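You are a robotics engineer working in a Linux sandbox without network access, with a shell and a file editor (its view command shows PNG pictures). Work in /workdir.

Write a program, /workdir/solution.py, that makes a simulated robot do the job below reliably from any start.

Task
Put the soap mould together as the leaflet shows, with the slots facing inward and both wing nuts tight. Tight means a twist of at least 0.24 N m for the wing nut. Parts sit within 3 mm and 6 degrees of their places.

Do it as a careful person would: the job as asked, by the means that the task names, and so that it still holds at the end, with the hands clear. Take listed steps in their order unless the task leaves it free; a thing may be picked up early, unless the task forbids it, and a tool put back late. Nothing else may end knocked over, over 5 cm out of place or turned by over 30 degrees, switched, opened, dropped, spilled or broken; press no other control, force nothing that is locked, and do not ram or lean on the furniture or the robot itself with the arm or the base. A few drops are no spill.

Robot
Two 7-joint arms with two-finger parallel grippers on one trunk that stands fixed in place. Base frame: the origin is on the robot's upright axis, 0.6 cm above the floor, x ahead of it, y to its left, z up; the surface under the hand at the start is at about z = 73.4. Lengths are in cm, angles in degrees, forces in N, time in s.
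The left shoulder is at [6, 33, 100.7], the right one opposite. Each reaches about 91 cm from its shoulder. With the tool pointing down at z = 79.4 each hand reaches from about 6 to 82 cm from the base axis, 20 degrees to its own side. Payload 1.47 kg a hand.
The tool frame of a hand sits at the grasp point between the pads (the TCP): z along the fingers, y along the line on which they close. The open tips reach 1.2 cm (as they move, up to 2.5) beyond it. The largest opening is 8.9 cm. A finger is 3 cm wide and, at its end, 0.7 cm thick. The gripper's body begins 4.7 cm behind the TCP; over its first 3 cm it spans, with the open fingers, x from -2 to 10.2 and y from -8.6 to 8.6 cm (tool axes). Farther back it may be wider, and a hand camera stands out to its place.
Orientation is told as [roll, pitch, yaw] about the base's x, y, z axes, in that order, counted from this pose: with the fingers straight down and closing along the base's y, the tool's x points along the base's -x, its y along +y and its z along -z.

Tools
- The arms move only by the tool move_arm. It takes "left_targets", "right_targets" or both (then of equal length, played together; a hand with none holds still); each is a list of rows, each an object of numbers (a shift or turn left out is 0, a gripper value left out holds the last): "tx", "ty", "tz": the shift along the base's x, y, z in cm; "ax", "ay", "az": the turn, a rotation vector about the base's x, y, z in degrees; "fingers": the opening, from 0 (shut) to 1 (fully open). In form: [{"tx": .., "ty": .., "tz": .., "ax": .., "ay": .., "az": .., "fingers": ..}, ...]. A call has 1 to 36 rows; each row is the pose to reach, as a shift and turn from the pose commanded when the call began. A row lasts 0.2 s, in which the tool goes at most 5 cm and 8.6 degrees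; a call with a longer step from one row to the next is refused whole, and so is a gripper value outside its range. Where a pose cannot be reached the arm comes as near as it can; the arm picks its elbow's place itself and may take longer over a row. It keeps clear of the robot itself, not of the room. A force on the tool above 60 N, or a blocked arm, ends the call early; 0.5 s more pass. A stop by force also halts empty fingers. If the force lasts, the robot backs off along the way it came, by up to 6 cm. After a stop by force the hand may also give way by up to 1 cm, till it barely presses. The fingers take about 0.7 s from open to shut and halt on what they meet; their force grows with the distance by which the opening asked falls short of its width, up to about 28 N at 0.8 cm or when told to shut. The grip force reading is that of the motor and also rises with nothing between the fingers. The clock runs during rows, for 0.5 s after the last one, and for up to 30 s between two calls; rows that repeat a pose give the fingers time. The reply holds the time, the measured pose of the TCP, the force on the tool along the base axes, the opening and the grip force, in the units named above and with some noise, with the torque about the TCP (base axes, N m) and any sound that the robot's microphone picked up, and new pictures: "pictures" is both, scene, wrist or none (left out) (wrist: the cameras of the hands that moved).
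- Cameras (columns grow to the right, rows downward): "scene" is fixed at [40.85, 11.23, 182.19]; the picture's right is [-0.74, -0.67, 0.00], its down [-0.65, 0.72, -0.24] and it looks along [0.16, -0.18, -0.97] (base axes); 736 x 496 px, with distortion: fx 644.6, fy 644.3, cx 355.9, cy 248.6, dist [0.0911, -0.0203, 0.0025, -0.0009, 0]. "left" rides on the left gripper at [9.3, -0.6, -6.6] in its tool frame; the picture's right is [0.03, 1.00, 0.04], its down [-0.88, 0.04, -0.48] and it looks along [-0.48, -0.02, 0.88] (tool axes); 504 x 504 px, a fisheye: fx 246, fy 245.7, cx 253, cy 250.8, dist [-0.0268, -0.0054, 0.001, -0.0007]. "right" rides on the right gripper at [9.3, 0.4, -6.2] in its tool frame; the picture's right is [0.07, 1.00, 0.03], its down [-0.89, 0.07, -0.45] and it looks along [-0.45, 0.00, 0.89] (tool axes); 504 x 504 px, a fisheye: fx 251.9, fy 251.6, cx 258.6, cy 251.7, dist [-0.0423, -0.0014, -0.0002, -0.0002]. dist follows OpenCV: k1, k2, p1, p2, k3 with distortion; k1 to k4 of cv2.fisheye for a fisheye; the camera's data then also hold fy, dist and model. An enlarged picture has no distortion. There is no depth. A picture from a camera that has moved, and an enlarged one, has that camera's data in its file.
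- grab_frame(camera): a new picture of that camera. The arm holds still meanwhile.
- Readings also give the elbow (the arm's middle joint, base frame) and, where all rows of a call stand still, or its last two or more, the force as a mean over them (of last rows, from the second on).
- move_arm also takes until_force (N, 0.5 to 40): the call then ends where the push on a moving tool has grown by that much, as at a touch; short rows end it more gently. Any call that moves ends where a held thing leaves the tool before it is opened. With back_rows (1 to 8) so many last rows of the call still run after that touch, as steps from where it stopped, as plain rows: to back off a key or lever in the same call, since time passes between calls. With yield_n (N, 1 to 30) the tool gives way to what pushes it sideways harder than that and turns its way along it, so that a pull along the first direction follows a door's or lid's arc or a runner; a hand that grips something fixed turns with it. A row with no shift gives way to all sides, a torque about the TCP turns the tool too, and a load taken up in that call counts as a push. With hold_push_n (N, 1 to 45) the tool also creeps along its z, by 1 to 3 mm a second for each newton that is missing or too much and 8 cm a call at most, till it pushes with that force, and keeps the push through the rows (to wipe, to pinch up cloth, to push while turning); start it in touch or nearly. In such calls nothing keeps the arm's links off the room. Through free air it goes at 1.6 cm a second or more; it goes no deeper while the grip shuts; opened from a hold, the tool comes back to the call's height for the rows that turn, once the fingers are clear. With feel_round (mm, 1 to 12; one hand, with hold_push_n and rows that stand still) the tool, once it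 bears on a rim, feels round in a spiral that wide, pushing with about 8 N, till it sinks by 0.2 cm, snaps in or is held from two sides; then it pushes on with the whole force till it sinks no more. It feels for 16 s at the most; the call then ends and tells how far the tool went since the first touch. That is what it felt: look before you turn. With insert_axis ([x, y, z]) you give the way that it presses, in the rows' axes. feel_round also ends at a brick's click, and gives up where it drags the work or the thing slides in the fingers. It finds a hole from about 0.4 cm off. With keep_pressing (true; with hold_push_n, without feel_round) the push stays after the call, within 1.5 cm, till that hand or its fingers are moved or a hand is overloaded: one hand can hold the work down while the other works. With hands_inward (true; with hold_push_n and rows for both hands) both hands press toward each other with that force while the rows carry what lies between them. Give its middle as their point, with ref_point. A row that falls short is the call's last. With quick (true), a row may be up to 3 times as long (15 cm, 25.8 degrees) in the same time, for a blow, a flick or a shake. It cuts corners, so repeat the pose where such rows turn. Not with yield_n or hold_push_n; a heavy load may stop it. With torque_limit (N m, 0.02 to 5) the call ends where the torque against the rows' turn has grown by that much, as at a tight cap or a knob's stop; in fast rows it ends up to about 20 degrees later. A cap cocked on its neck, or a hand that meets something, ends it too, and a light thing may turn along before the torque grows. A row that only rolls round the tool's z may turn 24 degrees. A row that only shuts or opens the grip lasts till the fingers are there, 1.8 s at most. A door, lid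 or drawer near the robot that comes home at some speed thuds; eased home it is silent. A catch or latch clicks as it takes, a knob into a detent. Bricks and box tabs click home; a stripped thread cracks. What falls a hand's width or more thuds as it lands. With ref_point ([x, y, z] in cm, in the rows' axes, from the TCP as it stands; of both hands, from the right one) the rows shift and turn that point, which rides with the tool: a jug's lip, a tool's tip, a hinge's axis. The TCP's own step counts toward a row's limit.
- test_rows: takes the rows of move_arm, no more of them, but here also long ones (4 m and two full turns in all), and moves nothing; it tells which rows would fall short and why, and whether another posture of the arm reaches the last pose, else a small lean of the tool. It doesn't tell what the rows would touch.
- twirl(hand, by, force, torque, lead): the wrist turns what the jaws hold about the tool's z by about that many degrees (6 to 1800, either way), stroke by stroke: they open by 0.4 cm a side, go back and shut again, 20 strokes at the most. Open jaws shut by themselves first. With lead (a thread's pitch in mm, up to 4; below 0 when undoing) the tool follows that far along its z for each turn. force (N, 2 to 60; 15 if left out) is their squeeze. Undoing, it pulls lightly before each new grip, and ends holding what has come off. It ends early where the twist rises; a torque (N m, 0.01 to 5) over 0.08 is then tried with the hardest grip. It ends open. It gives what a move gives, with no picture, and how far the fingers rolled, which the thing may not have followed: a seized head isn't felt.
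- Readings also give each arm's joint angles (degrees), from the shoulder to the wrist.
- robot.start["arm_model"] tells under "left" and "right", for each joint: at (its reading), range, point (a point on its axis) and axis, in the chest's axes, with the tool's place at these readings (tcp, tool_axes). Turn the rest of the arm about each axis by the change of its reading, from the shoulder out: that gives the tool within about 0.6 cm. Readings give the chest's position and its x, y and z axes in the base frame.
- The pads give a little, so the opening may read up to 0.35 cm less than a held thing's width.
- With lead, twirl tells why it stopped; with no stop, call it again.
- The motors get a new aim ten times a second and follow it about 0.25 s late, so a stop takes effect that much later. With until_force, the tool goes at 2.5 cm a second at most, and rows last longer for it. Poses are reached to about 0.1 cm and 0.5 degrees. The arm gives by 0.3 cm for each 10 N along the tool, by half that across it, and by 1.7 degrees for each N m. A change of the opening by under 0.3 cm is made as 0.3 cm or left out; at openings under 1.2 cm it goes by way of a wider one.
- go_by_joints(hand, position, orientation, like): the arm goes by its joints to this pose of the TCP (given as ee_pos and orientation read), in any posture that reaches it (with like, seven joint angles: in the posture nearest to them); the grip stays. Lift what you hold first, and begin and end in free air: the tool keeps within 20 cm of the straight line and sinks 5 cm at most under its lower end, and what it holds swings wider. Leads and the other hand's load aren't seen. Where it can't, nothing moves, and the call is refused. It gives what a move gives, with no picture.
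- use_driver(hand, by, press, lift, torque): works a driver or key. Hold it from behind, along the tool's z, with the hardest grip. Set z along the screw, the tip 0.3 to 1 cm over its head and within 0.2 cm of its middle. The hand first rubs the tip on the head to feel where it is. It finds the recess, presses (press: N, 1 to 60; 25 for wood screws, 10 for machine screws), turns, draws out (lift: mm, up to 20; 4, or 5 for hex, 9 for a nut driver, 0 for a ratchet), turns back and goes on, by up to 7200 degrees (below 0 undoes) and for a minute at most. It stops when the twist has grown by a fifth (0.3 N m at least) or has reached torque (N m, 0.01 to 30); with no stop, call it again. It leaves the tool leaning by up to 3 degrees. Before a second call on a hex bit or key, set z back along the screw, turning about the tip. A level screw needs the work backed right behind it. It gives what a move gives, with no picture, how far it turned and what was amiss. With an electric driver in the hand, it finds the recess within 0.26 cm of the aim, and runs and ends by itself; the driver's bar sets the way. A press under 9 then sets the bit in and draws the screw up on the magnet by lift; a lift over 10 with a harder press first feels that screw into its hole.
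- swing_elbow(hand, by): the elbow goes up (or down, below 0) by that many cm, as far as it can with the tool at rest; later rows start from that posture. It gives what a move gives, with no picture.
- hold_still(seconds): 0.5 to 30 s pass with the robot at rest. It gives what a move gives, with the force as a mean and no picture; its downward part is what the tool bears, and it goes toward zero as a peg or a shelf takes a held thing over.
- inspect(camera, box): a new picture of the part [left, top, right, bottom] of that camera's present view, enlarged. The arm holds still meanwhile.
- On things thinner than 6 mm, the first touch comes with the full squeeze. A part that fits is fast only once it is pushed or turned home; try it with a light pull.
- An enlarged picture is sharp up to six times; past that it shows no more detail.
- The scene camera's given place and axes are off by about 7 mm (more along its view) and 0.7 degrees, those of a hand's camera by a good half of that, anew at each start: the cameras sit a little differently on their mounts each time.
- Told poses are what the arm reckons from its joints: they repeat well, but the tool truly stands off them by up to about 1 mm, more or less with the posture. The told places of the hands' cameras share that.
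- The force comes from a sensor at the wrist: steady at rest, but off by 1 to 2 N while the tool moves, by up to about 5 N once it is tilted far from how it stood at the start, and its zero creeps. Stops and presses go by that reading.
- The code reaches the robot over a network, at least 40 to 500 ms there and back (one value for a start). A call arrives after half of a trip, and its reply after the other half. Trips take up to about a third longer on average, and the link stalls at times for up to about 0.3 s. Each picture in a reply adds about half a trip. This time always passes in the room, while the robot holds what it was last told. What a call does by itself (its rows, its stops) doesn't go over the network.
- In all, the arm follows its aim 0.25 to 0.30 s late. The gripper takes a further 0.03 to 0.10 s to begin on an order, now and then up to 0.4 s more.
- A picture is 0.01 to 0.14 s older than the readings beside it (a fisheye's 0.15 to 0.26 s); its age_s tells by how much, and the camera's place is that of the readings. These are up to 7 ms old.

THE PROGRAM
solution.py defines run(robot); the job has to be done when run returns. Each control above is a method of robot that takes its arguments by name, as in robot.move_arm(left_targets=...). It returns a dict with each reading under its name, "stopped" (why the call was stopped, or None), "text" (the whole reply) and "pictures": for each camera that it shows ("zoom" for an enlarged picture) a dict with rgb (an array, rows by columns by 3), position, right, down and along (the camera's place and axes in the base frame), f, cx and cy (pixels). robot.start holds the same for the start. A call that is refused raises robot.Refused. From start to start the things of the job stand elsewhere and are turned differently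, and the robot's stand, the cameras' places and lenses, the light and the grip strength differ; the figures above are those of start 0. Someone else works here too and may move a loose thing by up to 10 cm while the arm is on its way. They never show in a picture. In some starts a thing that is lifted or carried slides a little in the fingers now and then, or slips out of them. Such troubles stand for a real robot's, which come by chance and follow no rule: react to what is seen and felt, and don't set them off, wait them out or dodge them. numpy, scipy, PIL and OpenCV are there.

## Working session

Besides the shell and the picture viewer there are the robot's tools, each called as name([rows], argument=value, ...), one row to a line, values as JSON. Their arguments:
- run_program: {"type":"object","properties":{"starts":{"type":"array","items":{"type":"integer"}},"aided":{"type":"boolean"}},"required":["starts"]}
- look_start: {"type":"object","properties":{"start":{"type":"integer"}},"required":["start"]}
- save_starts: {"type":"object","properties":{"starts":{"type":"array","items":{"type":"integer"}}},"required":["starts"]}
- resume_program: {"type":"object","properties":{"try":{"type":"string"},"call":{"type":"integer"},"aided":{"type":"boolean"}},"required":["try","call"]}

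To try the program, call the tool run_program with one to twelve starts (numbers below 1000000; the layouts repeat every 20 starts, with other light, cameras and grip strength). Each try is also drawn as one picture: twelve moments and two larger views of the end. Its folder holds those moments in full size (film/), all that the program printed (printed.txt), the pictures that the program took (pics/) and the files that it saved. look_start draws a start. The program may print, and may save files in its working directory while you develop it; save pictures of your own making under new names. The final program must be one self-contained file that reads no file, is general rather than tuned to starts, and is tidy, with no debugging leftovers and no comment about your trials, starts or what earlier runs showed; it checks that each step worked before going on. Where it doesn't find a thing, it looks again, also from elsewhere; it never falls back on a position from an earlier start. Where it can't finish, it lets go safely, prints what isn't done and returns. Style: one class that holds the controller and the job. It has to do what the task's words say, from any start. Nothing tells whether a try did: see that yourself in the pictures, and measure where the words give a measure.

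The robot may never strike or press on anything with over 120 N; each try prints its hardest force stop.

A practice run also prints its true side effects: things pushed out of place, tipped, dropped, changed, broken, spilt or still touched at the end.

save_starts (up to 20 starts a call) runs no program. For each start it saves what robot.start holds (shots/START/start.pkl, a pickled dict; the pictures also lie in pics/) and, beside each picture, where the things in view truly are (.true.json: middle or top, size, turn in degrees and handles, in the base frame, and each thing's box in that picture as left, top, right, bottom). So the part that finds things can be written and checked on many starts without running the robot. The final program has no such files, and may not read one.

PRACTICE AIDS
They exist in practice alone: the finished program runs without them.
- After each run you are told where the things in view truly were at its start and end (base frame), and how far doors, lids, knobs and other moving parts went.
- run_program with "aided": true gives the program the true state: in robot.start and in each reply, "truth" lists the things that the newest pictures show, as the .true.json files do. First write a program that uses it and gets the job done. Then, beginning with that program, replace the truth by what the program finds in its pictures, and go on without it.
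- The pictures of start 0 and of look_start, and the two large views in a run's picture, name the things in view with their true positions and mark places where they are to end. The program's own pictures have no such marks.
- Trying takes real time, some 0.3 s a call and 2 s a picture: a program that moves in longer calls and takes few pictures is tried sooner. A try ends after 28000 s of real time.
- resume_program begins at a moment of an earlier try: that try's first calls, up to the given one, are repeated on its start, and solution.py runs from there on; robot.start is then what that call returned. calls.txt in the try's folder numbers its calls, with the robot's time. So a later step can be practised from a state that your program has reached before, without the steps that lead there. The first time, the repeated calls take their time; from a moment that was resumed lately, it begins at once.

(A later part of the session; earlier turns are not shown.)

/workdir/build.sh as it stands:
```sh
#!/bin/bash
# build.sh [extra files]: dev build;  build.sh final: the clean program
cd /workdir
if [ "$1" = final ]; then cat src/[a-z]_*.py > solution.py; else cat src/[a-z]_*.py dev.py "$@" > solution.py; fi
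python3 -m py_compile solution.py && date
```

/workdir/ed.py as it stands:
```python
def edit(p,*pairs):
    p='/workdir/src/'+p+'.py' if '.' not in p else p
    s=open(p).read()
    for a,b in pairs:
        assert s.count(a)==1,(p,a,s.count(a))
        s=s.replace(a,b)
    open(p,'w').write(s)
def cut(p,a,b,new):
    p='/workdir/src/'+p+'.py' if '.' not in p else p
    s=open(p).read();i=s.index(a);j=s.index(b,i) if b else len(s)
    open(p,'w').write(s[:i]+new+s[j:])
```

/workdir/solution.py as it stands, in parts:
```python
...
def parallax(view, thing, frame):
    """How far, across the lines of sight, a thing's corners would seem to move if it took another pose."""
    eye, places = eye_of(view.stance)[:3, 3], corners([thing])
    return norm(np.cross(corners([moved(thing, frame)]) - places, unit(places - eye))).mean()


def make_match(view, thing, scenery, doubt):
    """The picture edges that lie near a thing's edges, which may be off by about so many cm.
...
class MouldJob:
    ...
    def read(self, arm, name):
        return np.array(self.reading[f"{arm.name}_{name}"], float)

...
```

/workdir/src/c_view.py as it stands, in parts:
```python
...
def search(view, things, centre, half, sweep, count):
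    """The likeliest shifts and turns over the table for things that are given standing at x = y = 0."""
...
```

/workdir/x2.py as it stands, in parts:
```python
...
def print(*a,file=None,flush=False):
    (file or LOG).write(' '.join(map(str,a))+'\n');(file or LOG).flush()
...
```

```bash
cd /workdir; python3 sm.py 034; cp -r src old/src_034
```

```text
034_start120 cal.76 B B <71> NSv52 fsT hand E E D D D Y Y W put_ W put_ T0.43 T0.50 T0.71
034_start121 cal.72 B B E E wigg D D D Y Y W put_ W put_ T0.43 T0.02 T0.39 T0.40
034_start122 cal.70 B B wigg E E D D D Y Y hand v120?.43 v120?.43 W put_ W put_ !306:the left tool went since the first touch: [.0, .01, -.02] T0.40 T0.42 T0.32
034_start123 cal.75 B wigg B E E D D D Y Y <219> fsT W pick=Fa put_ <262> fsT <278> fsT put_ W put_ pick=Fa put_ T0.41 T0.47 T0.72
034_start124 cal.76 B B E v59en.38 E D D D <173> fsT hand Y Y W put_ W put_ T0.42 T0.41 T0.42
034_start125 cal.65 B B E E v68en.41 D D D Y Y W put_ W put_ v138ba.43 v145ba.42 T0.37 T0.46 T0.63
034_start126 cal.69 B wigg B v46bo.43 E E v70ba.42 D righ D D Y <196> fsT <215> fsT hand Y W NSv140 <274:it is not where it was> fsT put_ W put_ pick=Fa put_ T0.40 T0.45 T0.26
034_start127 cal.74 B B E E D D D Y Y W put_ W put_ put_ T0.40 T0.37 T0.42
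034_start128 cal.69 B v37bo.44 B E E D D D Y Y W put_ W put_ put_ T0.42 T0.39 T0.65
034_start129 cal.76 B B E E D D D Y Y W put_ !254:the right tool went since the first touch: [.01, .12, -.09] W put_ T0.45 T0.40 T0.65
034_start130 cal.68 B B E v59en.44 E D D D Y Y W put_ W put_ put_ T0.43 T0.38 T0.67
034_start132 cal.74 B B E v59en.42 E D D D Y Y W put_ W put_ put_ T0.41 T0.47 T0.67
```

View /workdir/runs/034_start126/film.png

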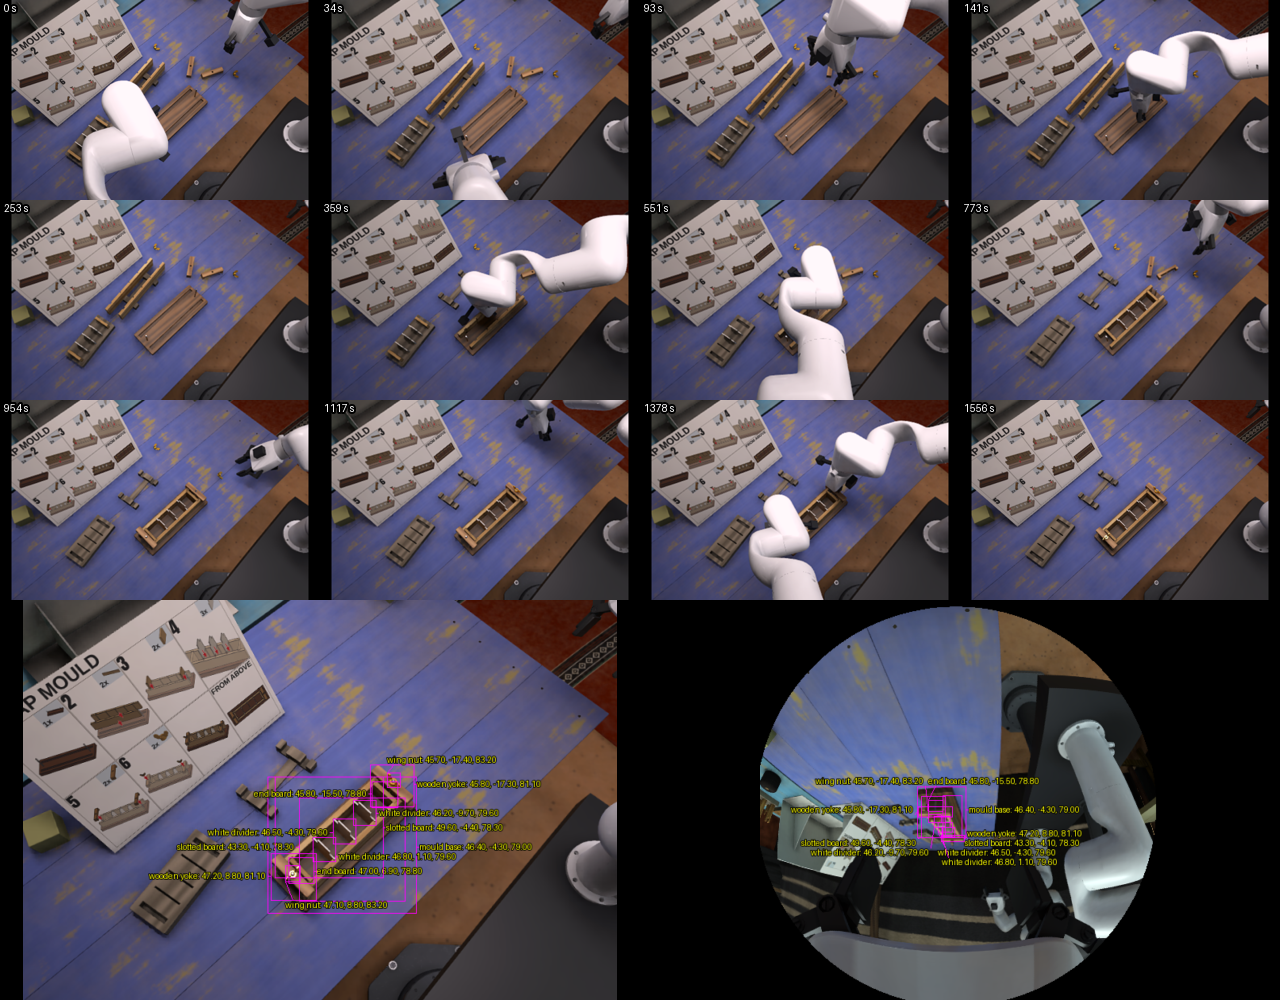

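```bash
cd /workdir; for s in 126 122 121; do echo == $s; grep -nE "nudge|tighten|run_down" runs/034_start$s/log.txt | sed 's/  */ /g' | cut -c1-110; done
```

```text
== 126
379: run_down(left, wing nut<[47.17 8.71 82.45][-0.1 -0. 87.6]>) t=1293 call=624 cpu=135
407: tighten(left, wing nut<[47.17 8.71 82.22][-0.1 -0. 87.6]>) t=1385 call=675 cpu=135
414: nudge 12 j7 6 twist 0.040 other 0.050 [-0.9 -0.1 -0.5] [-0.3 -0.7 -0.6]
415: nudge 12 j7 18 twist 0.100 other 0.050 [-0.7 0. -0.4] [-0.5 -0.5 -0.9]
416: nudge 12 j7 29 twist 0.140 other 0.050 [-0.5 0.1 -0.5] [-0.4 -0.6 -0.8]
417: nudge 12 j7 41 twist 0.180 other 0.050 [-0.3 -0.3 -0.6] [-0.6 -0.5 -0.4]
418: nudge 12 j7 53 twist 0.280 other 0.050 [-0.5 0.1 -0.6] [-0.5 -0.6 -0.8]
419: nudge 7 j7 60 twist 0.400 other 0.040 [-0.7 -0.5 -0.5] [-0.5 -0.5 -0.8]
420: nudge -1 j7 59 twist 0.260 other 0.040 [-0.7 -0.1 -0.6] [-0.5 -0.5 -0.6]
421: nudge -1 j7 58 twist -0.010 other 0.050 [-0.7 -0.1 -0.6] [-0.5 -0.4 -0.8]
422: tighten -> True 
428: run_down(right, wing nut<[ 45.77 -17.41 82.67][ 0.1 0.2 178.4]>) t=1417 call=697 cpu=135
456: tighten(right, wing nut<[ 45.77 -17.41 82.22][ 0.1 0.2 178.4]>) t=1511 call=750 cpu=135
463: nudge 12 j7 -27 twist 0.100 other -0.060 [-0.3 -0.8 -0.8] [-0.8 -0.5 -0.6]
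464: nudge 12 j7 -15 twist 0.160 other 0.009 [ 0. -1.2 -0.6] [-0.9 0.8 0.4]
465: nudge 12 j7 -3 twist 0.200 other 0.050 [-0.3 -1.2 -0.2] [ 0.1 1.8 -0.6]
466: nudge 12 j7 9 twist 0.280 other 0.020 [-0.1 -1.1 -0.4] [-0.5 1.5 0.6]
467: nudge 12 j7 20 twist 0.361 other 0.040 [-2. -2.6 0.1] [ 0. 1.6 -0.4]
468: nudge 7 j7 27 twist 0.420 other 0.010 [-1.3 -1.6 -0.5] [ 0.6 2.1 -0.6]
469: nudge 3 j7 30 twist 0.450 other -0.100 [-2.3 -3.2 0.6] [ 0.7 1. -0.5]
470: nudge -1 j7 30 twist 0.130 other -0.040 [-2.1 -2.9 -0.1] [ 0.5 1.9 -0.5]
471: tighten -> True 
472: tighten check
473: nudge 3 j7 -116 twist 0.259 other 0.120 [-0.2 0.4 -0.5] [-1.8 -3.2 -0.6]
474: nudge -1 j7 -117 twist -0.051 other 0.130 [ 0.5 2.5 -0.3] [-0.8 -1.5 -1. ]
475: tighten check
== 122
321: run_down(left, wing nut<[45.61 34.55 82.73][-0. 0.2 -1.4]>) t=1246 call=513 cpu=145
351: tighten(left, wing nut<[45.61 34.55 82.28][-0. 0.2 -1.4]>) t=1369 call=570 cpu=145
358: nudge 12 j7 -8 twist 0.089 other -0.030 [ 0.5 0.2 -0.8] [ 0. -0.3 -0.2]
359: nudge 12 j7 4 twist 0.149 other -0.040 [-0.2 2.2 -0.6] [-0.2 -0.7 -0.2]
360: nudge 12 j7 16 twist 0.229 other -0.040 [ 1.6 2.6 -0.5] [-0.2 -0.9 0. ]
361: nudge 12 j7 28 twist 0.309 other -0.040 [ 2. 2.5 -0.8] [-0.6 -1.2 0. ]
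362: nudge 6 j7 34 twist 0.399 other -0.040 [ 2. 2.5 -0.6] [-0.8 -1.4 0.2]
363: nudge -1 j7 34 twist 0.110 other -0.030 [ 1.5 3.3 -1. ] [-1. -1.6 0. ]
364: tighten -> True 
368: run_down(right, wing nut<[44.49 8.29 82.81][ 0.1 0.2 -151.4]>) t=1397 call=587 cpu=145
398: tighten(right, wing nut<[44.49 8.29 82.28][ 0.1 0.2 -151.4]>) t=1519 call=644 cpu=145
405: nudge 12 j7 12 twist 0.060 other 0.059 [-0.1 0.2 -0.3] [ 1. 0.1 -0.6]
406: nudge 12 j7 23 twist 0.100 other 0.060 [ 0. 0.5 -0.4] [ 0.6 0.2 -0.7]
407: nudge 12 j7 34 twist 0.140 other 0.060 [ 0.5 0.8 -0.4] [ 0.3 0. -0.2]
408: nudge 12 j7 45 twist 0.210 other 0.030 [-0.5 -0.1 -0.2] [ 0.8 0.2 -0.6]
409: nudge 12 j7 56 twist 0.419 other -0.000 [-1.5 -2. 0.6] [ 1.4 0.5 -0.7]
410: nudge -1 j7 56 twist 0.100 other 0.020 [-1.5 -1.5 0.7] [ 1.4 0.8 -0.6]
411: tighten -> True 
412: tighten check
413: nudge 3 j7 35 twist 0.319 other 0.090 [ 1.2 0. -0.6] [-1.9 -1.8 0.5]
414: nudge -1 j7 35 twist 0.060 other 0.060 [ 0.5 -0.1 -0.4] [-1.5 -1.3 0.3]
415: tighten check
== 121
303: run_down(left, wing nut<[48.62 8.9 83.14][ -0.1 0.1 -136.3]>) t=1018 call=479 cpu=103
331: tighten(left, wing nut<[48.62 8.9 82.54][ -0.1 0.1 -136.3]>) t=1127 call=533 cpu=104
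338: nudge 12 j7 -74 twist 0.140 other -0.020 [ 0.8 -0.4 0.2] [-0.3 -0.9 0.8]
339: nudge 12 j7 -63 twist 0.189 other -0.020 [ 0.2 -0.9 0. ] [-0.5 -0.9 0.6]
340: nudge 12 j7 -51 twist 0.260 other -0.020 [ 0.2 -0.3 0.8] [-0.6 -0.6 0.7]
341: nudge 12 j7 -40 twist 0.430 other -0.030 [2.3 1.7 0.2] [-1.1 -1.1 0.7]
342: nudge -1 j7 -41 twist 0.380 other -0.030 [ 1.2 -0.3 0.5] [-1.1 -1. 0.7]
343: nudge -1 j7 -41 twist 0.160 other -0.030 [ 1.1 -0.5 0.5] [-1.2 -1.1 0.8]
344: tighten -> True 
348: run_down(right, wing nut<[ 54.75 -17.96 83.06][ 0.2 0.1 -166. ]>) t=1155 call=551 cpu=104
368: tighten(right, wing nut<[ 54.75 -17.96 82.65][ 0.2 0.1 -166. ]>) t=1229 call=587 cpu=104
375: nudge 12 j7 -73 twist 0.020 other 0.070 [-0.8 -0.9 0.3] [ 0.7 -0.2 0.6]
376: nudge 12 j7 -61 twist -0.040 other 0.100 [-0.6 -1. 0. ] [0.6 0.3 1.1]
377: nudge 12 j7 -50 twist -0.010 other 0.090 [-0.8 -0.8 0. ] [ 1.3 -0.4 0.8]
378: nudge 12 j7 -38 twist -0.010 other 0.060 [-0.8 -0.6 0.1] [ 0.9 -0.1 0.8]
379: nudge 12 j7 -26 twist -0.030 other 0.070 [-0.7 -0.6 0.1] [ 1.2 -0.4 0.6]
380: nudge 12 j7 -14 twist -0.010 other 0.070 [-0.8 -0.4 0.3] [ 1.3 -0.6 0.6]
381: nudge 12 j7 -3 twist -0.010 other 0.080 [-0.6 -0.3 -0.1] [ 1.2 -0.7 0.6]
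382: nudge 12 j7 9 twist -0.020 other 0.070 [-0.7 -0.4 0.2] [ 1.1 -1. 0.7]
383: nudge 12 j7 20 twist -0.020 other 0.080 [-0.7 0.3 0.1] [ 1.2 -1.1 0.5]
384: nudge 12 j7 32 twist 0.000 other 0.090 [-1.1 0.3 -0.5] [ 1.1 -0.5 0.6]
385: tighten -> False 
386: run_down(right, wing nut<[ 54.75 -17.96 82.65][ 0.2 0.1 -166. ]>) t=1260 call=605 cpu=104
398: tighten(right, wing nut<[ 54.75 -17.96 82.47][ 0.2 0.1 -166. ]>) t=1297 call=624 cpu=104
405: nudge 12 j7 -6 twist 0.060 other 0.040 [-0.4 -0.6 0.3] [ 0.5 -0.1 0.5]
406: nudge 12 j7 6 twist 0.090 other 0.030 [-0.5 -0.9 0.3] [ 0.6 -0.1 0.4]
407: nudge 12 j7 17 twist 0.150 other 0.040 [-0.6 -1.1 0.3] [ 0.7 -0.1 0.4]
408: nudge 12 j7 28 twist 0.220 other 0.019 [-1.8 -0.9 0.3] [ 1. -0.1 0.4]
409: nudge 12 j7 40 twist 0.310 other 0.030 [-1.1 -0.9 0.6] [ 1.3 -0.2 0.5]
410: nudge 6 j7 46 twist 0.360 other -0.000 [-1.4 -1.4 0.5] [1.5 0.2 0.4]
411: nudge 3 j7 49 twist 0.390 other -0.000 [-2.4 -2.5 1.3] [1.6 0.4 0.4]
412: nudge -1 j7 49 twist 0.110 other 0.039 [-1.6 -2.4 0.3] [1.1 0.8 0.9]
413: tighten -> True 
414: tighten check
415: nudge 3 j7 -39 twist 0.399 other 0.090 [ 1. -0.5 0.5] [-0.6 -0.9 0.3]
416: nudge -1 j7 -39 twist 0.119 other 0.080 [ 0.7 -0.6 0.5] [-0.9 -0.7 0.4]
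417: tighten check
```

```bash
cd /workdir && ./build.sh final && cat src/b_shapes.py
```

```text
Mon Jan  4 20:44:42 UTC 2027
# ---------------------------------------------------------------- shapes

EDGE_STEP = 0.06
BASE_TOP, GROOVE_FLOOR, GROOVE_Y, STUD_X, STUD_TOP = 2.2, 1.4, 3.35, 13.95, 9.8
BOARD_HEIGHT, END_X, DIVIDER_X = 5.9, 11.95, 5.8
BOARD_TOP = GROOVE_FLOOR + BOARD_HEIGHT
YOKE_FEET, YOKE_HEIGHT = 1.2, 2.4
WING = [(0.55, 0.25), (1.28, 0.51), (1.87, 1.39), (1.77, 2.16), (1.1, 2.15), (0.55, 1.03)]


def both(half):
    return -half, half


def block(xs, ys, zs, top=0.0, corner=0.0):
    """Corner points of a box, with chamfers round its top and down its corners."""
    points = []
    for (z, inset), (x, sx), (y, sy) in product([(zs[0], 0), (zs[1] - top, 0), (zs[1], top)],
                                                [(min(xs), 1), (max(xs), -1)], [(min(ys), 1), (max(ys), -1)]):
        points += [(x + sx * (inset + corner), y + sy * inset, z), (x + sx * inset, y + sy * (inset + corner), z)]
    return points


def lathe(profile, x=0.0, phase=0.0):
    """Corner points of an upright body of revolution, from (radius, height) pairs."""
    return [(x + r * np.cos(a), r * np.sin(a), z) for r, z in profile for a in (np.arange(16) + phase) * np.pi / 8]


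def pieces_of(kind):
    """Convex pieces of a thing at its nominal size; the origin is the middle of its foot."""
    sides = (-1, 1)
    if kind == "base":
        rim = dict(zs=(0.5, BASE_TOP), top=0.1, corner=0.3)
        stud = [(0.3, STUD_TOP - 1.8), (0.3, STUD_TOP - 0.1), (0.2, STUD_TOP)]
        return ([block(both(16.5), both(5.75), (0, GROOVE_FLOOR), corner=0.3),
                 block(both(16.2), both(2.7), (0.5, BASE_TOP), top=0.1)]
                + [block(both(16.5), (4.0 * s, 5.75 * s), **rim) for s in sides]
                + [block((15.25 * s, 16.5 * s), both(5.75), **rim) for s in sides]
                + [lathe(stud, STUD_X * s) for s in sides]
                + [lathe([(0.26, 1), (0.26, STUD_TOP - 1.8)], STUD_X * s) for s in sides])
    if kind == "board":
        cuts = [0.2, DIVIDER_X - 0.2, DIVIDER_X + 0.2, END_X - 0.55, END_X + 0.55, 15.2]
        return ([block(both(15.2), (-0.6, 0.2), (0, BOARD_HEIGHT), top=0.09)]
                + [block(s * np.array(cuts[k:k + 2]), (-0.1, 0.6), (0, BOARD_HEIGHT), top=0.09)
                   for s in sides for k in (0, 2, 4)])
    if kind == "end board":
        return [block(both(0.5), both(3.1), (0, 5.0), top=0.08)]
    if kind == "divider":
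        return [block(both(0.15), both(3.1), (0, 5.0)), block(both(0.15), both(1.7), (1, 6.8))]
    if kind == "yoke":
        return ([block(both(1.1), both(5.1), (YOKE_FEET, YOKE_HEIGHT), top=0.1, corner=0.2)]
                + [block(both(1.05), (4.05 * s, 5.0 * s), (0, YOKE_FEET + 0.1)) for s in sides])
    if kind == "wing nut":
        return ([lathe([(0.75, 0), (0.79, 0.04), (0.79, 0.96), (0.75, 1.0)], phase=0.5)]
                + [[(s * x, y, z) for x, z in WING for y in both(0.15)] for s in sides])
    if kind == "plate rack":
        rim = dict(zs=(0, 2.4), top=0.1, corner=0.2)
        return ([block(both(9), both(4), (0, 0.6))]
                + [block(both(10), (3.17 * s, 4.5 * s), **rim) for s in sides]
                + [block((8.55 * s, 10 * s), both(4.5), **rim) for s in sides]
                + [block(s * np.array(xs), both(4), (0, 2.4)) for s in sides for xs in ((0.2, 3.8), (4.2, 7.45))])
    if kind == "board rack":
        return ([block(both(7), both(1.2), (0, 0.8))]
                + [block((5.75 * s, 8.25 * s), both(5), (0, 0.8)) for s in sides]
                + [block((5.75 * s, 8.25 * s), ys, (0, 2.4), top=0.08)
                   for s in sides for ys in ((-5, -3.48), both(2.12), (3.48, 5))])
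    if kind == "finger":
        knuckle = [(0.3, -3.7), (1.25, -2.8), (4.2, -6.0), (4.2, -8.0), (0.3, -8.0)]
        return [block(both(1.58), (0, 0.72), (-3.7, 0.06), top=0.05), block(both(1.58), (0.3, 1.25), (-4.5, -1.55)),
                [(x, y, z) for x in both(1.7) for y, z in knuckle]]
    if kind == "palm":
        return [block(both(2.4), both(4.9), (-8, -4.7)) + block(both(3.8), both(5.2), (-17, -8))]
    if kind == "cuff":
        camera = [(8.1, -5.7), (10.5, -7.0), (11.8, -9.5), (4.7, -18), (3.5, -16)]
        return [[(x, y, z) for x, z in camera for y in both(2.8)], block((-6.3, -3), both(2), (-17, -8.3)),
                block(both(4.8), both(4.8), (-31, -16), corner=2.8)]
    if kind == "forearm":
        return [block(both(5.5), both(5.5), (-6, 41), corner=3.2)]
    raise KeyError(kind)


def depth(shape, points):
    """How far points lie inside a shape (above 0) or, at least, outside it (below 0)."""
    return -np.min([(points @ planes[:, :3].T + planes[:, 3]).max(1) for planes in shape.planes], axis=0)


def edge_rows(hull, step):
    """Rows of point, tangent and the two face normals along the edges of a convex hull."""
    edges = {}
    for face, corners in enumerate(hull.simplices):
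        for k, other in enumerate(hull.neighbors[face]):
            normals = hull.equations[[face, other], :3]
            if normals[0] @ normals[1] < 0.9999:
                edges[tuple(sorted(np.delete(corners, k)))] = normals.ravel()
    for ends, normals in edges.items():
        a, b = hull.points[list(ends)]
        count = max(1, int(norm(b - a) / step))
        along = (np.arange(count)[:, None] + 0.5) / count
        yield np.hstack([a + along * (b - a), np.tile(np.r_[unit(b - a), normals], (count, 1))])


def ring_rows(radius, height, facing):
    """The same rows for the rim of an upright hole."""
    angles = np.arange(0, 2 * np.pi, EDGE_STEP / radius)
    cos, sin, one = np.cos(angles), np.sin(angles), np.ones_like(angles)
    return np.c_[radius * cos, radius * sin, height * one, -sin, cos, 0 * one,
                 0 * one, 0 * one, facing * one, -cos, -sin, 0 * one]


def make_shape(pieces):
    """A union of convex pieces; its skin is a set of points along all their edges."""
    hulls = [ConvexHull(piece) for piece in pieces]
    corners = np.vstack([hull.points[hull.vertices] for hull in hulls])
    low, high = corners.min(0), corners.max(0)
    skin = np.vstack([corners] + [rows[:, :3] for hull in hulls for rows in edge_rows(hull, 0.35)])
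    return Record(hulls=hulls, planes=[np.unique(hull.equations.round(7), axis=0) for hull in hulls], skin=skin,
                  corners=corners, low=low, high=high, box=np.array(list(product(*zip(low, high)))),
                  middle=(low + high) / 2, radius=norm(high - low) / 2)


@lru_cache(None)
def shape_of(kind):
    return make_shape(pieces_of(kind))


@lru_cache(None)
def edges_of(kind):
    """Closely spaced points on the edges that a thing can show: not those inside it or on its flat seams.

    Within the outline a blunt edge never shows, and a chamfer's upper edge only from the chamfer's side (aspect).
    """
    shape = shape_of(kind)
    rows = np.vstack([rows for hull in shape.hulls for rows in edge_rows(hull, EDGE_STEP)])
    across = np.cross(rows[:, 3:6], rows[:, 6:9])
    filled = sum(depth(shape, rows[:, :3] + 0.01 * (np.cos(a) * rows[:, 6:9] + np.sin(a) * across)) > -1e-4
                 for a in (np.arange(36) + 0.25) * np.pi / 18)
    holes = {"yoke": [(0.47, YOKE_HEIGHT, 1)], "wing nut": [(0.33, 0, -1), (0.33, 1.0, 1)]}.get(kind, [])
    rows = np.vstack([rows[(filled != 18) & (filled < 35)]] + [ring_rows(*hole) for hole in holes])
    normals = rows[:, 6:].reshape(-1, 2, 3)
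    bluntness, aspects = normals.prod(1).sum(1), normals.sum(1)
    aspects[(bluntness > 0.6) & (aspects[:, 2] > 1.5), 2] = 0
    aspects[bluntness > 0.85] = 0
    return Record(points=rows[:, :3], tangents=rows[:, 3:6], normals=normals, aspects=aspects,
                  rank=np.arange(len(rows)) * 0.6180339887 % 1,
                  lines=np.unique(rows[:, 3:].round(3) + 0.0, axis=0, return_inverse=True)[1].ravel())


@lru_cache(None)
def filling_of(kind):
    """Points spread through the inside of a thing."""
    shape = shape_of(kind)
    points = np.random.default_rng(0).uniform(shape.low, shape.high, (4000, 3))
    return points[depth(shape, points) > 0.08][:150]


# ---------------------------------------------------------------- things

def make_thing(kind, frame, scale=1.0, shape=None):
    """A thing. At rest it has the tilt and height of the pose rest or, on a carrier, the pose home in its axes."""
    return Record(kind=kind, shape=shape or shape_of(kind), frame=frame, scale=scale, rest=frame,
                  carrier=None, home=None, seat=None)


def moved(thing, frame):
    """A copy of the thing at another pose."""
    return Record(**{**vars(thing), "frame": frame})


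def displaced(things, step):
    """Copies of things after a step in the base frame."""
    return [moved(thing, step @ thing.frame) for thing in things]


def outward(thing, points):
    """Points of a thing's model in the base frame."""
    return carry(thing.frame, np.asarray(points, float) * thing.scale)


def inward(thing, points):
    return (points - thing.frame[:3, 3]) @ thing.frame[:3, :3] / thing.scale


def middle(thing):
    return outward(thing, thing.shape.middle)


def corners(things):
    return np.vstack([outward(thing, thing.shape.corners) for thing in things])


def bottom(things):
    return corners(things)[:, 2].min()


def hides(thing, points, eye, margin=-0.012):
    """Whether the thing, grown by the margin, lies between each point and the eye."""
    shape, points = thing.shape, inward(thing, points)
    rays = inward(thing, eye) - points
    share = np.clip(((shape.middle - points) * rays).sum(1) / (rays * rays).sum(1), 0, 1)
    near = np.flatnonzero(norm(points + share[:, None] * rays - shape.middle) < shape.radius + margin + 0.1)
    hidden = np.zeros(len(points), bool)
    for planes in shape.planes:
        if not len(near):
            break
        rate = rays[near] @ planes[:, :3].T
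        rate[np.abs(rate) < 1e-9] = 1e-9
        cross = (margin - points[near] @ planes[:, :3].T - planes[:, 3]) / rate
        hit = np.where(rate < 0, cross, 0).max(1) < np.where(rate > 0, cross, 1).min(1).clip(None, 1)
        hidden[near[hit]] = True
        near = near[~hit]
    return hidden


def touches(one, other, margin):
    """Whether two things come nearer to each other than the margin."""
    for a, b in ((one, other), (other, one)):
        box = inward(b, outward(a, a.shape.box))
        if (box.min(0) > b.shape.high + margin).any() or (box.max(0) < b.shape.low - margin).any():
            return False
    return any(reaches(b, outward(a, a.shape.skin), margin) for a, b in ((one, other), (other, one)))


def clash(thing, other, overlap):
    """Whether a thing sinks deeper than this into another, or takes the place of its twin."""
    return (touches(thing, other, -overlap) or reaches(other, outward(thing, filling_of(thing.kind)), 0.05 - overlap)
            or (thing.kind == other.kind and norm(middle(thing) - middle(other)) < 1))


def reaches(thing, points, margin):
    """Whether the thing comes nearer to any of the points than the margin."""
    points = inward(thing, points)
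    points = points[((points > thing.shape.low - margin) & (points < thing.shape.high + margin)).all(1)]
    return len(points) > 0 and depth(thing.shape, points).max() > -margin
```

```bash
cd /workdir && cat src/c_view.py; python3 - <<'E'
import ast,re,collections
s=open('solution.py').read();t=ast.parse(s)
names=[n.name for n in ast.walk(t) if isinstance(n,(ast.FunctionDef,ast.ClassDef))]
for n in t.body:
    if isinstance(n,ast.Assign): names+=[x.id for tg in n.targets for x in ast.walk(tg) if isinstance(x,ast.Name)]
    if isinstance(n,(ast.Import,ast.ImportFrom)): names+=[a.asname or a.name for a in n.names]
print('unused',[n for n in names if len(re.findall(r'\b'+n+r'\b',s))<2])
print('classes',[n.name for n in ast.walk(t) if isinstance(n,ast.ClassDef)],'maxlen',max(map(len,s.split('\n'))),'lines',s.count('\n'))
print([l for l in s.split('\n') if re.search(r'open\(|pickle|truth|imwrite|debug|trial|earlier|start \d|TODO',l)])
E
```

```text
# ---------------------------------------------------------------- pictures

MOUNT_SPREAD = np.array([0.4, 0.4, 0.4, 0.45, 0.45, 0.45])
STANCE_SPREAD = np.array([0.04, 0.04, 0.04, 0.06, 0.06, 0.06])
SEARCH_CELL, CHART_CELL = 0.2, 0.5


def camera_pose(picture):
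    u, _, vt = np.linalg.svd(np.c_[picture["right"], picture["down"], picture["along"]])
    return pose(picture["position"], u @ vt)


def make_lens(picture):
    return Record(size=np.array(np.shape(picture["rgb"])[1::-1]), centre=np.array([picture["cx"], picture["cy"]]),
                  focal=np.array([picture["f"], picture.get("fy", picture["f"])]),
                  fisheye=picture["dist"] if picture.get("model") == "fisheye" else None)


def make_stance(told, rig, blinds):
    """Where a hand's camera stood: its told pose, the arm's error there, and what blocked its sight."""
    return Record(told=told, mount=rig.mount, blue=rig.blue, slack=np.zeros(6), blinds=blinds)


def make_view(picture, stance):
    rgb = np.asarray(picture["rgb"], np.float32)
    return Record(lens=make_lens(picture), stance=stance, tones=np.log(cv2.GaussianBlur(rgb, (0, 0), 0.7) + 25))


def stances_of(views):
    return list({id(view.stance): view.stance for view in views}.values())


def eye_of(stance):
    return nudged(stance.told, stance.mount + stance.slack)


def project(lens, eye, points):
    """Pixels of points in the base frame, for a camera at that pose."""
    local = (points - eye[:3, 3]) @ eye[:3, :3]
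    if lens.fisheye is None:
        gain = 1 / np.maximum(local[..., 2], 1e-3)
    else:
        radius = np.maximum(norm(local[..., :2]), 1e-9)
        theta = np.minimum(np.arctan2(radius, local[..., 2]), 1.3)
        gain = theta * np.polyval(np.r_[lens.fisheye[::-1], 1], theta ** 2) / radius
    return local[..., :2] * gain[..., None] * lens.focal + lens.centre


def shows(lens, pixels):
    inside = ((pixels > 4) & (pixels < lens.size - 5)).all(-1)
    return inside if lens.fisheye is None else inside & (norm(pixels - lens.centre) < 0.48 * lens.size[0])


def box_round(lens, eye, points):
    """The box of a fisheye picture whose undistorted enlargement just holds the points."""
    local = carry(inverse(eye), points)
    flat = (local[:, :2] / np.maximum(local[:, 2:], 1e-3)).clip(-1.1, 1.1)
    centre, half = (flat.min(0) + flat.max(0)) / 2, max(0.53 * np.ptp(flat, axis=0).max(), 0.17)
    square = np.array([(*(centre + offset), 1) for offset in product(both(half), repeat=2)])
    pixels = project(lens, np.eye(4), square).clip(0, lens.size - 1)
    return [float(edge) for edge in (max(pixels[:2, 0]), max(pixels[::2, 1]), min(pixels[2:, 0]), min(pixels[1::2, 1]))]


def sample(image, pixels):
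    pixels = np.clip(pixels, -1e4, 1e4).astype(np.float32)
    return cv2.remap(image, pixels[..., 0], pixels[..., 1], cv2.INTER_LINEAR, borderMode=cv2.BORDER_REPLICATE)


def facing(thing, eye):
    """Which of a thing's edge points would be drawn as seen from a point, were nothing in the way."""
    edges = edges_of(thing.kind)
    rays = inward(thing, eye) - edges.points
    faces = (edges.normals * rays[:, None]).sum(2) > 0
    return np.where(faces.all(1), (edges.aspects * rays).sum(1) > 0, faces.any(1))


def outline(view, thing, scenery, spacing=6.0):
    """Which of the thing's edge points a view shows, so many pixels apart."""
    edges, eye = edges_of(thing.kind), eye_of(view.stance)
    index = np.flatnonzero(facing(thing, eye[:3, 3]))
    pixels = project(view.lens, eye, outward(thing, edges.points[index]))
    ahead = project(view.lens, eye, outward(thing, edges.points[index] + EDGE_STEP * edges.tangents[index]))
    index = index[shows(view.lens, pixels) & (edges.rank[index] < norm(ahead - pixels) / spacing)]
    screens = [(other, -0.012) for other in [thing] + without(scenery, thing)]
    for other, margin in screens + [(blind, 0.1) for blind in view.stance.blinds]:
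        if len(index):
            index = index[~hides(other, outward(thing, edges.points[index]), eye[:3, 3], margin)]
    return index


def parallax(view, thing, frame):
    """How far, across the lines of sight, a thing's corners would seem to move if it took another pose."""
    eye, places = eye_of(view.stance)[:3, 3], corners([thing])
    return norm(np.cross(corners([moved(thing, frame)]) - places, unit(places - eye))).mean()


def make_match(view, thing, scenery, doubt):
    """The picture edges that lie near a thing's edges, which may be off by about so many cm.

    The points of one edge share their errors, so each counts the less the more of them there are.
    """
    edges, index = edges_of(thing.kind), outline(view, thing, scenery)
    if not len(index):
        return None
    points, tangents = edges.points[index], edges.tangents[index]
    shares = 1 / (0.5 + np.bincount(edges.lines[index])[edges.lines[index]] / 8)
    eye, places = eye_of(view.stance), outward(thing, points)
    pixels = project(view.lens, eye, places)
    along = unit(project(view.lens, eye, outward(thing, points + 0.01 * tangents)) - pixels)
    normals = along[:, ::-1] * [1, -1]
    sigma = np.clip(doubt * view.lens.focal[0] / np.median(norm(places - eye[:3, 3])), 0.9, 40)
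    offsets = np.arange(-int(2.5 * sigma) - 4, int(2.5 * sigma) + 5)
    lines = pixels[:, None] + offsets[:, None] * normals[:, None]
    profiles = np.exp([sample(view.tones, lines + k * along[:, None]) for k in (-3, -1.5, 0, 1.5, 3)])
    slopes = gaussian_filter1d(profiles, 0.7, axis=2, order=1, mode="nearest")
    slope, contrasts = norm(slopes.mean(0)), slopes / profiles
    contrast = norm(contrasts.mean(0)) - norm(contrasts[:2].mean(0) - contrasts[3:].mean(0)) / 4
    before, here, after = slope[:, :-2], slope[:, 1:-1], slope[:, 2:]
    peaks = np.where((here >= before) & (here > after), contrast[:, 1:-1], 0).clip(0)
    tops = offsets[1:-1] + np.clip(0.5 * (before - after) / np.minimum(before - 2 * here + after, -1e-9), -0.5, 0.5)
    best = np.argsort(-peaks, axis=1)[:, :6]
    peaks = np.take_along_axis(peaks, best, 1)
    return Record(view=view, thing=thing, points=points, pixels=pixels, normals=normals, sigma=sigma, shares=shares,
                  offsets=np.take_along_axis(tops, best, 1), strengths=peaks ** 2 / (peaks ** 2 + 0.05 ** 2))


def residuals(match, eye):
    """For a match's points: their places, how far off their picture edges they are, weights and gradients."""
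    places = outward(match.thing, match.points)
    probes = project(match.view.lens, eye, places + 1e-3 * np.eye(4, 3, -1)[:, None])
    probes = ((probes - match.pixels) * match.normals).sum(2)
    errors = probes[0][:, None] - match.offsets
    votes = match.strengths * np.exp(-0.5 * (errors / match.sigma) ** 2)
    total, match.support, match.gradients = votes.sum(1), votes.max(1), (probes[1:] - probes[0]).T / 1e-3
    weights = match.shares * total / (total + 0.3) / (2 * match.sigma) ** 2
    return places, (votes * errors).sum(1) / (total + 1e-9), weights, match.gradients


def support_of(matches):
    """From 0 to 1: how well edges are borne out, on the whole and across the direction in which they are least."""
    ways = np.vstack([np.eye(3)] + [unit(match.gradients) for match in matches])
    support = np.concatenate([np.zeros(3)] + [match.support for match in matches])
    support[:3] = support.mean()
    least = np.linalg.eigvals(np.linalg.solve(ways.T @ ways, ways.T @ (ways * support[:, None]))).real.min()
    return np.sqrt(support.mean() * max(least, 0)) * min(1, len(support) / 30)


def leverage(frame, places, gradients):
    """How residuals change with a step of the frame that their points ride on."""
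    gradients, arms = gradients @ frame[:3, :3], (places - frame[:3, 3]) @ frame[:3, :3]
    return np.c_[gradients, np.radians(np.cross(arms, gradients))]


def group(things, spread, frame=None):
    """Things that move as one, by about this spread of shifts and turns along the frame's axes."""
    frame = pose(middle(things[0])) if frame is None else frame
    return Record(things=things, spread=np.asarray(spread, float), frame=frame, step=np.zeros(6))


def fit(views, groups, scenery, doubt, cameras=(), rescale=False):
    """Moves the groups till their edges lie on the views' edges, and tells how well they then do.

    Corrections of cameras, given with their spreads, are found along with that, and the things' size, if asked.
    """
    stances, growth = stances_of(views), np.zeros(1)
    unknowns = [(each.step, each.spread) for each in groups] + list(cameras) + [(growth, [0.05])] * rescale
    slots = {id(values): 6 * k + np.arange(len(values)) for k, (values, _) in enumerate(unknowns)}
    prior = np.concatenate([spread for _, spread in unknowns]) ** -2.0
    things = [(thing, each) for each in groups for thing in each.things]
    scenery = without(scenery, *(thing for thing, _ in things)) + [thing for thing, _ in things]
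    for sigma in np.geomspace(doubt, 0.02, 2 + int(np.log(doubt / 0.02) / 0.6)):
        matches = [(make_match(view, thing, scenery, sigma), each) for view in views for thing, each in things]
        matches = [(match, each) for match, each in matches if match]
        for _ in range(5):
            normal, pull = np.diag(prior), prior * np.concatenate([values for values, _ in unknowns])
            eyes = {id(stance): eye_of(stance) for stance in stances}
            for match, each in matches:
                stance = match.view.stance
                places, errors, weights, gradients = residuals(match, eyes[id(stance)])
                of_eye = -leverage(eyes[id(stance)], places, gradients)
                of_size = (gradients * (places - each.frame[:3, 3])).sum(1, keepdims=True)
                parts = [(slots[id(values)], columns) for values, columns in
                         ((each.step, leverage(each.frame, places, gradients)), (stance.mount, of_eye),
                          (stance.slack, of_eye), (growth, of_size)) if id(values) in slots]
                index, jacobian = np.concatenate([p[0] for p in parts]), np.hstack([p[1] for p in parts])
                normal[np.ix_(index, index)] += jacobian.T @ (jacobian * weights[:, None])
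                pull[index] += jacobian.T @ (weights * errors)
            steps = -1.3 * np.linalg.solve(normal, pull)
            for values, _ in unknowns:
                values += steps[slots[id(values)]]
            factor = 1 + steps[-1] if rescale else 1
            for each in groups:
                before, each.frame = inverse(each.frame), nudged(each.frame, steps[slots[id(each.step)]])
                for thing in each.things:
                    local = before @ thing.frame
                    thing.frame = each.frame @ pose(local[:3, 3] * factor, local[:3, :3])
                    thing.scale *= factor
    return support_of([match for match, _ in matches])


def from_above(view, xs, ys, height):
    """The view's tones on a level grid, and which cells it shows."""
    grid = np.stack(np.meshgrid(xs, ys, [height], indexing="ij"), -1)[:, :, 0]
    pixels = project(view.lens, eye_of(view.stance), grid)
    return sample(view.tones, pixels), shows(view.lens, pixels)


def edge_maps(view, xs, ys, height):
    """For twelve directions: how much each cell of a level grid looks like an edge across that direction."""
    tones, shown = from_above(view, xs, ys, height)
    tones = cv2.GaussianBlur(tones, (0, 0), 0.6)
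    dx, dy = np.gradient(tones, axis=(0, 1))
    xx, xy, yy = (cv2.GaussianBlur((a * b).sum(2), (0, 0), 0.8) for a, b in ((dx, dx), (dx, dy), (dy, dy)))
    sharpness = np.hypot(xx - yy, 2 * xy)
    strength, direction = shown * sharpness / (xx + yy + 0.06 ** 2), np.arctan2(2 * xy, xx - yy)
    return np.array([strength * np.cos(direction - k * np.pi / 6).clip(0) ** 2 for k in range(12)], np.float32)


def standing_out(maps):
    return np.array([each - 0.7 * cv2.blur(each, (13, 13)) for each in maps])


def sketch(view, things):
    """A view like this one that shows nothing but the edges of known things."""
    lines = np.zeros(view.tones.shape, np.float32)
    for thing in things:
        points = outward(thing, edges_of(thing.kind).points[outline(view, thing, things, 0.1)])
        columns, rows = np.round(project(view.lens, eye_of(view.stance), points)).astype(int).T
        lines[rows, columns] = 4
    return Record(lens=view.lens, stance=view.stance, tones=cv2.GaussianBlur(lines, (0, 0), 1.2))


def originality(views, sketches, thing, known):
    """From 0 to 1: how well a thing's edges are borne out where the sketches have none, as against all its edges."""
    support, own = np.zeros(1), np.ones(1, bool)
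    for view, drawn in zip(views, sketches):
        match = make_match(view, thing, known, 0.02)
        if match:
            residuals(match, eye_of(view.stance))
            support = np.r_[support, match.support]
            own = np.r_[own, sample(drawn.tones, match.pixels[None])[0, :, 0] < 0.2]
    return min(1, 0.1 + support[own].mean() / (support.mean() + 1e-9))


def top_edges(thing, things, steepest):
    """Places and tangents, in no order, of a thing's edges that show from well above."""
    edges = edges_of(thing.kind)
    places, along = outward(thing, edges.points), edges.tangents @ thing.frame[:3, :3].T
    index = np.flatnonzero(facing(thing, middle(thing) + 300 * Z) & (np.abs(along[:, 2]) < steepest))
    for other, side in product(things, (X, -X, Y, -Y)):
        index = index[~hides(other, places[index], middle(thing) + 300 * Z + 120 * side)]
    return np.c_[places, along][index[np.argsort(edges.rank[index])]]


def stamp(edges, yaw):
    """The direction and the cell that each edge point falls on after a turn about the vertical."""
    ways = np.round((heading(edges[:, 3:]) + 90 + yaw) / 15) % 12
    return np.c_[ways, np.round(edges[:, :3] @ turn(Z, yaw)[:2].T / SEARCH_CELL)].astype(int).tolist()


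def search_grid(centre, half, radius):
    """The lines of a square grid with a rim for things of that radius, the rim's cells and the square's."""
    rim, size = int(radius / SEARCH_CELL) + 2, int(2 * half / SEARCH_CELL)
    xs, ys = (start - half + SEARCH_CELL * np.arange(-rim, size + rim) for start in centre[:2])
    return xs, ys, rim, size


def search(view, things, centre, half, sweep, count):
    """The likeliest shifts and turns over the table for things that are given standing at x = y = 0."""
    edges = np.vstack([top_edges(thing, things, 0.5)[:120 // len(things) + 10] for thing in things])
    levels = np.round((edges[:, 2] - edges[:, 2].max()) / 0.5) * 0.5 + edges[:, 2].max() - 0.05
    radius = norm(edges[:, :2]).max()
    xs, ys, rim, size = search_grid(centre, half, radius)
    maps = {level: standing_out(edge_maps(view, xs, ys, level)) for level in set(levels)}
    best, best_turn = np.full((size, size), -1e9, np.float32), np.zeros((size, size))
    for yaw in np.arange(0, sweep, min(8.0, np.degrees(0.4 / radius))):
        total = np.zeros((size, size), np.float32)
        for level, (way, i, j) in zip(levels, stamp(edges, yaw)):
            total += maps[level][way, rim + i:rim + i + size, rim + j:rim + j + size]
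        best_turn[total > best] = yaw
        np.maximum(best, total, out=best)
    peaks = np.argwhere(best == maximum_filter(best, 9))
    peaks = peaks[np.argsort(-best[tuple(peaks.T)])[:count]]
    return [pose((xs[i + rim], ys[j + rim], 0), turn(Z, best_turn[i, j])) for i, j in peaks]


def search_in_space(views, sketches, tilted, centre, half):
    """Copies of a thing at the shifts, turns and heights where edges that the sketches don't explain fit it best.

    The thing is given in many tilts, each touching the table at x = y = 0. The likeliest copies come first.
    """
    xs, ys, rim, size = search_grid(centre, half, 1.1 * tilted[0].shape.radius)
    table, space = bottom(tilted[:1]), np.zeros((12, 50, len(xs), len(ys)), np.int16)
    for level, height in enumerate(table + np.arange(27) / 2):
        fresh = [edge_maps(view, xs, ys, height) * (1 - 1.3 * edge_maps(drawn, xs, ys, height)).clip(0.2)
                 for view, drawn in zip(views, sketches)]
        space[:, level] = 100 * standing_out(np.mean(fresh, axis=0))
    found = []
    for thing in tilted:
        edges = top_edges(thing, [thing], 0.8)
        worth, edges = len(edges) ** 0.3, edges[:50]
        levels = np.round(2 * (edges[:, 2] - table)).astype(int).clip(0, 33).tolist()
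        for yaw in np.arange(0, 360, min(12.0, np.degrees(0.6 / norm(edges[:, :2]).max()))):
            total = np.zeros((9, size, size), np.int16)
            for level, (way, i, j) in zip(levels, stamp(edges, yaw)):
                total += space[way, level:level + 17:2, rim + i:rim + i + size, rim + j:rim + j + size]
            lift, i, j = np.unravel_index(total.argmax(), total.shape)
            frame = pose((xs[i + rim], ys[j + rim], lift), turn(Z, yaw)) @ thing.frame
            found.append((worth * total[lift, i, j] / len(edges), moved(thing, frame)))
    return [thing for _, thing in sorted(found, key=lambda each: -each[0])]


def blueness(tones):
    return tones[..., 2:] - tones[..., :2]


def is_table(view, tones):
    """Which tones have about the blue that the table has for this view's camera."""
    return (blueness(tones) > np.maximum(view.stance.blue - (0.2, 0.15), (0.05, 0.02))).all(-1)


def tones_at(view, points, scenery):
    """The view's tones at points, and which of the points it shows."""
    eye = eye_of(view.stance)
    pixels = project(view.lens, eye, points)
    shown = shows(view.lens, pixels)
    for other in scenery + view.stance.blinds:
        shown &= ~hides(other, points, eye[:3, 3])
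    return sample(view.tones, pixels[None])[0], shown


def solidity(views, things, scenery):
    """The share of the things' bodies in place of which the views show no table."""
    points = np.vstack([outward(thing, filling_of(thing.kind)) for thing in things])
    seen = np.concatenate([~is_table(view, tones[shown]) for view in views
                           for tones, shown in [tones_at(view, points, without(scenery, *things))]])
    return seen.sum() / max(1, len(seen))


def face_slots(views, board, scenery):
    """Turns a board's model round if the views show the slots' notches on its other side."""
    slots = np.array([0, *both(DIVIDER_X), *both(END_X)])
    points = [(x + aside, y, BOARD_HEIGHT) for y, aside, x in product(both(0.4), (0, -1.1, 1.1), slots)]
    contrast = np.zeros(2)
    for view in views:
        tones, shown = tones_at(view, outward(board, points), without(scenery, board))
        tones = tones.reshape(2, 3, -1, 3)
        contrast += norm(tones[:, :1] - tones[:, 1:]).min(1) @ shown.reshape(6, -1).all(0)
    if contrast[0] > contrast[1]:
        board.frame = board.frame @ pose(rotation=turn(Z, 180))


def morphed(mask, operation, size):
    return cv2.morphologyEx(mask.astype(np.uint8), operation, np.ones((size, size), np.uint8))


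def biggest_patch(mask):
    """The convex outline of the biggest patch in a mask, as a contour."""
    contours = cv2.findContours(mask, cv2.RETR_EXTERNAL, cv2.CHAIN_APPROX_SIMPLE)[0]
    if not contours:
        raise RuntimeError("the table and the leaflet are not in sight")
    return cv2.approxPolyDP(cv2.convexHull(max(contours, key=cv2.contourArea)), 3, True)[:, 0]


def chart_of(views, table):
    """A map of the table: its outline, the leaflet's, and how much bare table lies round each cell."""
    xs, ys = np.arange(10, 108, CHART_CELL), np.arange(-76, 76, CHART_CELL)
    bare, white, inside = np.zeros((3, len(xs), len(ys)), np.uint8)
    for view in views:
        tones, shown = from_above(view, xs, ys, table)
        blue = shown & is_table(view, tones)
        if blue.any():
            bare |= blue
            white |= shown & (np.ptp(tones, axis=2) < 0.27) & (tones.mean(2) > np.median(tones[blue].mean(1)) + 0.1)
    white = morphed(morphed(white, cv2.MORPH_CLOSE, 5) > bare, cv2.MORPH_OPEN, 13)
    bare = morphed(morphed(bare, cv2.MORPH_OPEN, 5), cv2.MORPH_CLOSE, 11)
    edge = biggest_patch(bare)
    cv2.fillConvexPoly(inside, edge, 1)
    room = cv2.distanceTransform(np.pad(bare & inside, 1), cv2.DIST_L2, 3)[1:-1, 1:-1] * CHART_CELL
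    edge, leaflet = (np.c_[xs[cells[:, 1]], ys[cells[:, 0]]] for cells in (edge, biggest_patch(white & inside)))
    return Record(xs=xs, ys=ys, room=room, edge=edge.astype(np.float32), leaflet=leaflet)


def leaflet_on(chart, table):
    """A wedge round the leaflet, which leans back from the front edge of the white patch."""
    a, b = side_of(chart.leaflet, -X, 38)
    half, height = norm(b - a) / 2 + 1, 29.5
    wedge = [(x, y, z) for x, z in ((-0.3, 0), (0.42 * height, height), (22, 0)) for y in both(half)]
    return make_thing("leaflet", pose((*(a + b) / 2, table), turn(Z, heading(b - a) - 90)), shape=make_shape([wedge]))


def wall_beside(chart, table):
    """A slab for the wall that runs past the table's left end, a good hand's width from it."""
    a, b = side_of(chart.edge, Y, 50)
    slab = block((-90, 50), (9, 29), (0, 80))
    return make_thing("wall", pose((*(a + b) / 2, table), turn(Z, heading(b - a))), shape=make_shape([slab]))


def side_of(outline, way, length):
    """The ends, left to right as seen from within, of an outline's side that faces this way and is about so long."""
    along = np.cross(way, Z)[:2]
    ends = max(zip(outline, np.roll(outline, 1, 0)),
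               key=lambda ends: min(abs((ends[0] - ends[1]) @ along), length) + (ends[0] + ends[1]) @ way[:2] / 2)
    return sorted(ends, key=lambda end: end @ along)


unused ['parallax', '__init__']
classes ['MouldJob'] maxlen 120 lines 2307
[]
```

```bash
cd /workdir && python3 - <<'E'
from ed import *
cut('c_view','def parallax(','def make_match(','')
E
./build.sh final && python3 -m pyflakes solution.py 2>&1 | head; grep -c "" solution.py; tail -4 solution.py; md5sum solution.py
```

```text
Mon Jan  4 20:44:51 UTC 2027
python3.13: No module named pyflakes
2301


def run(robot):
    MouldJob(robot).run()
87606692e99be8e786b5bc2f0baa4951  solution.py
```

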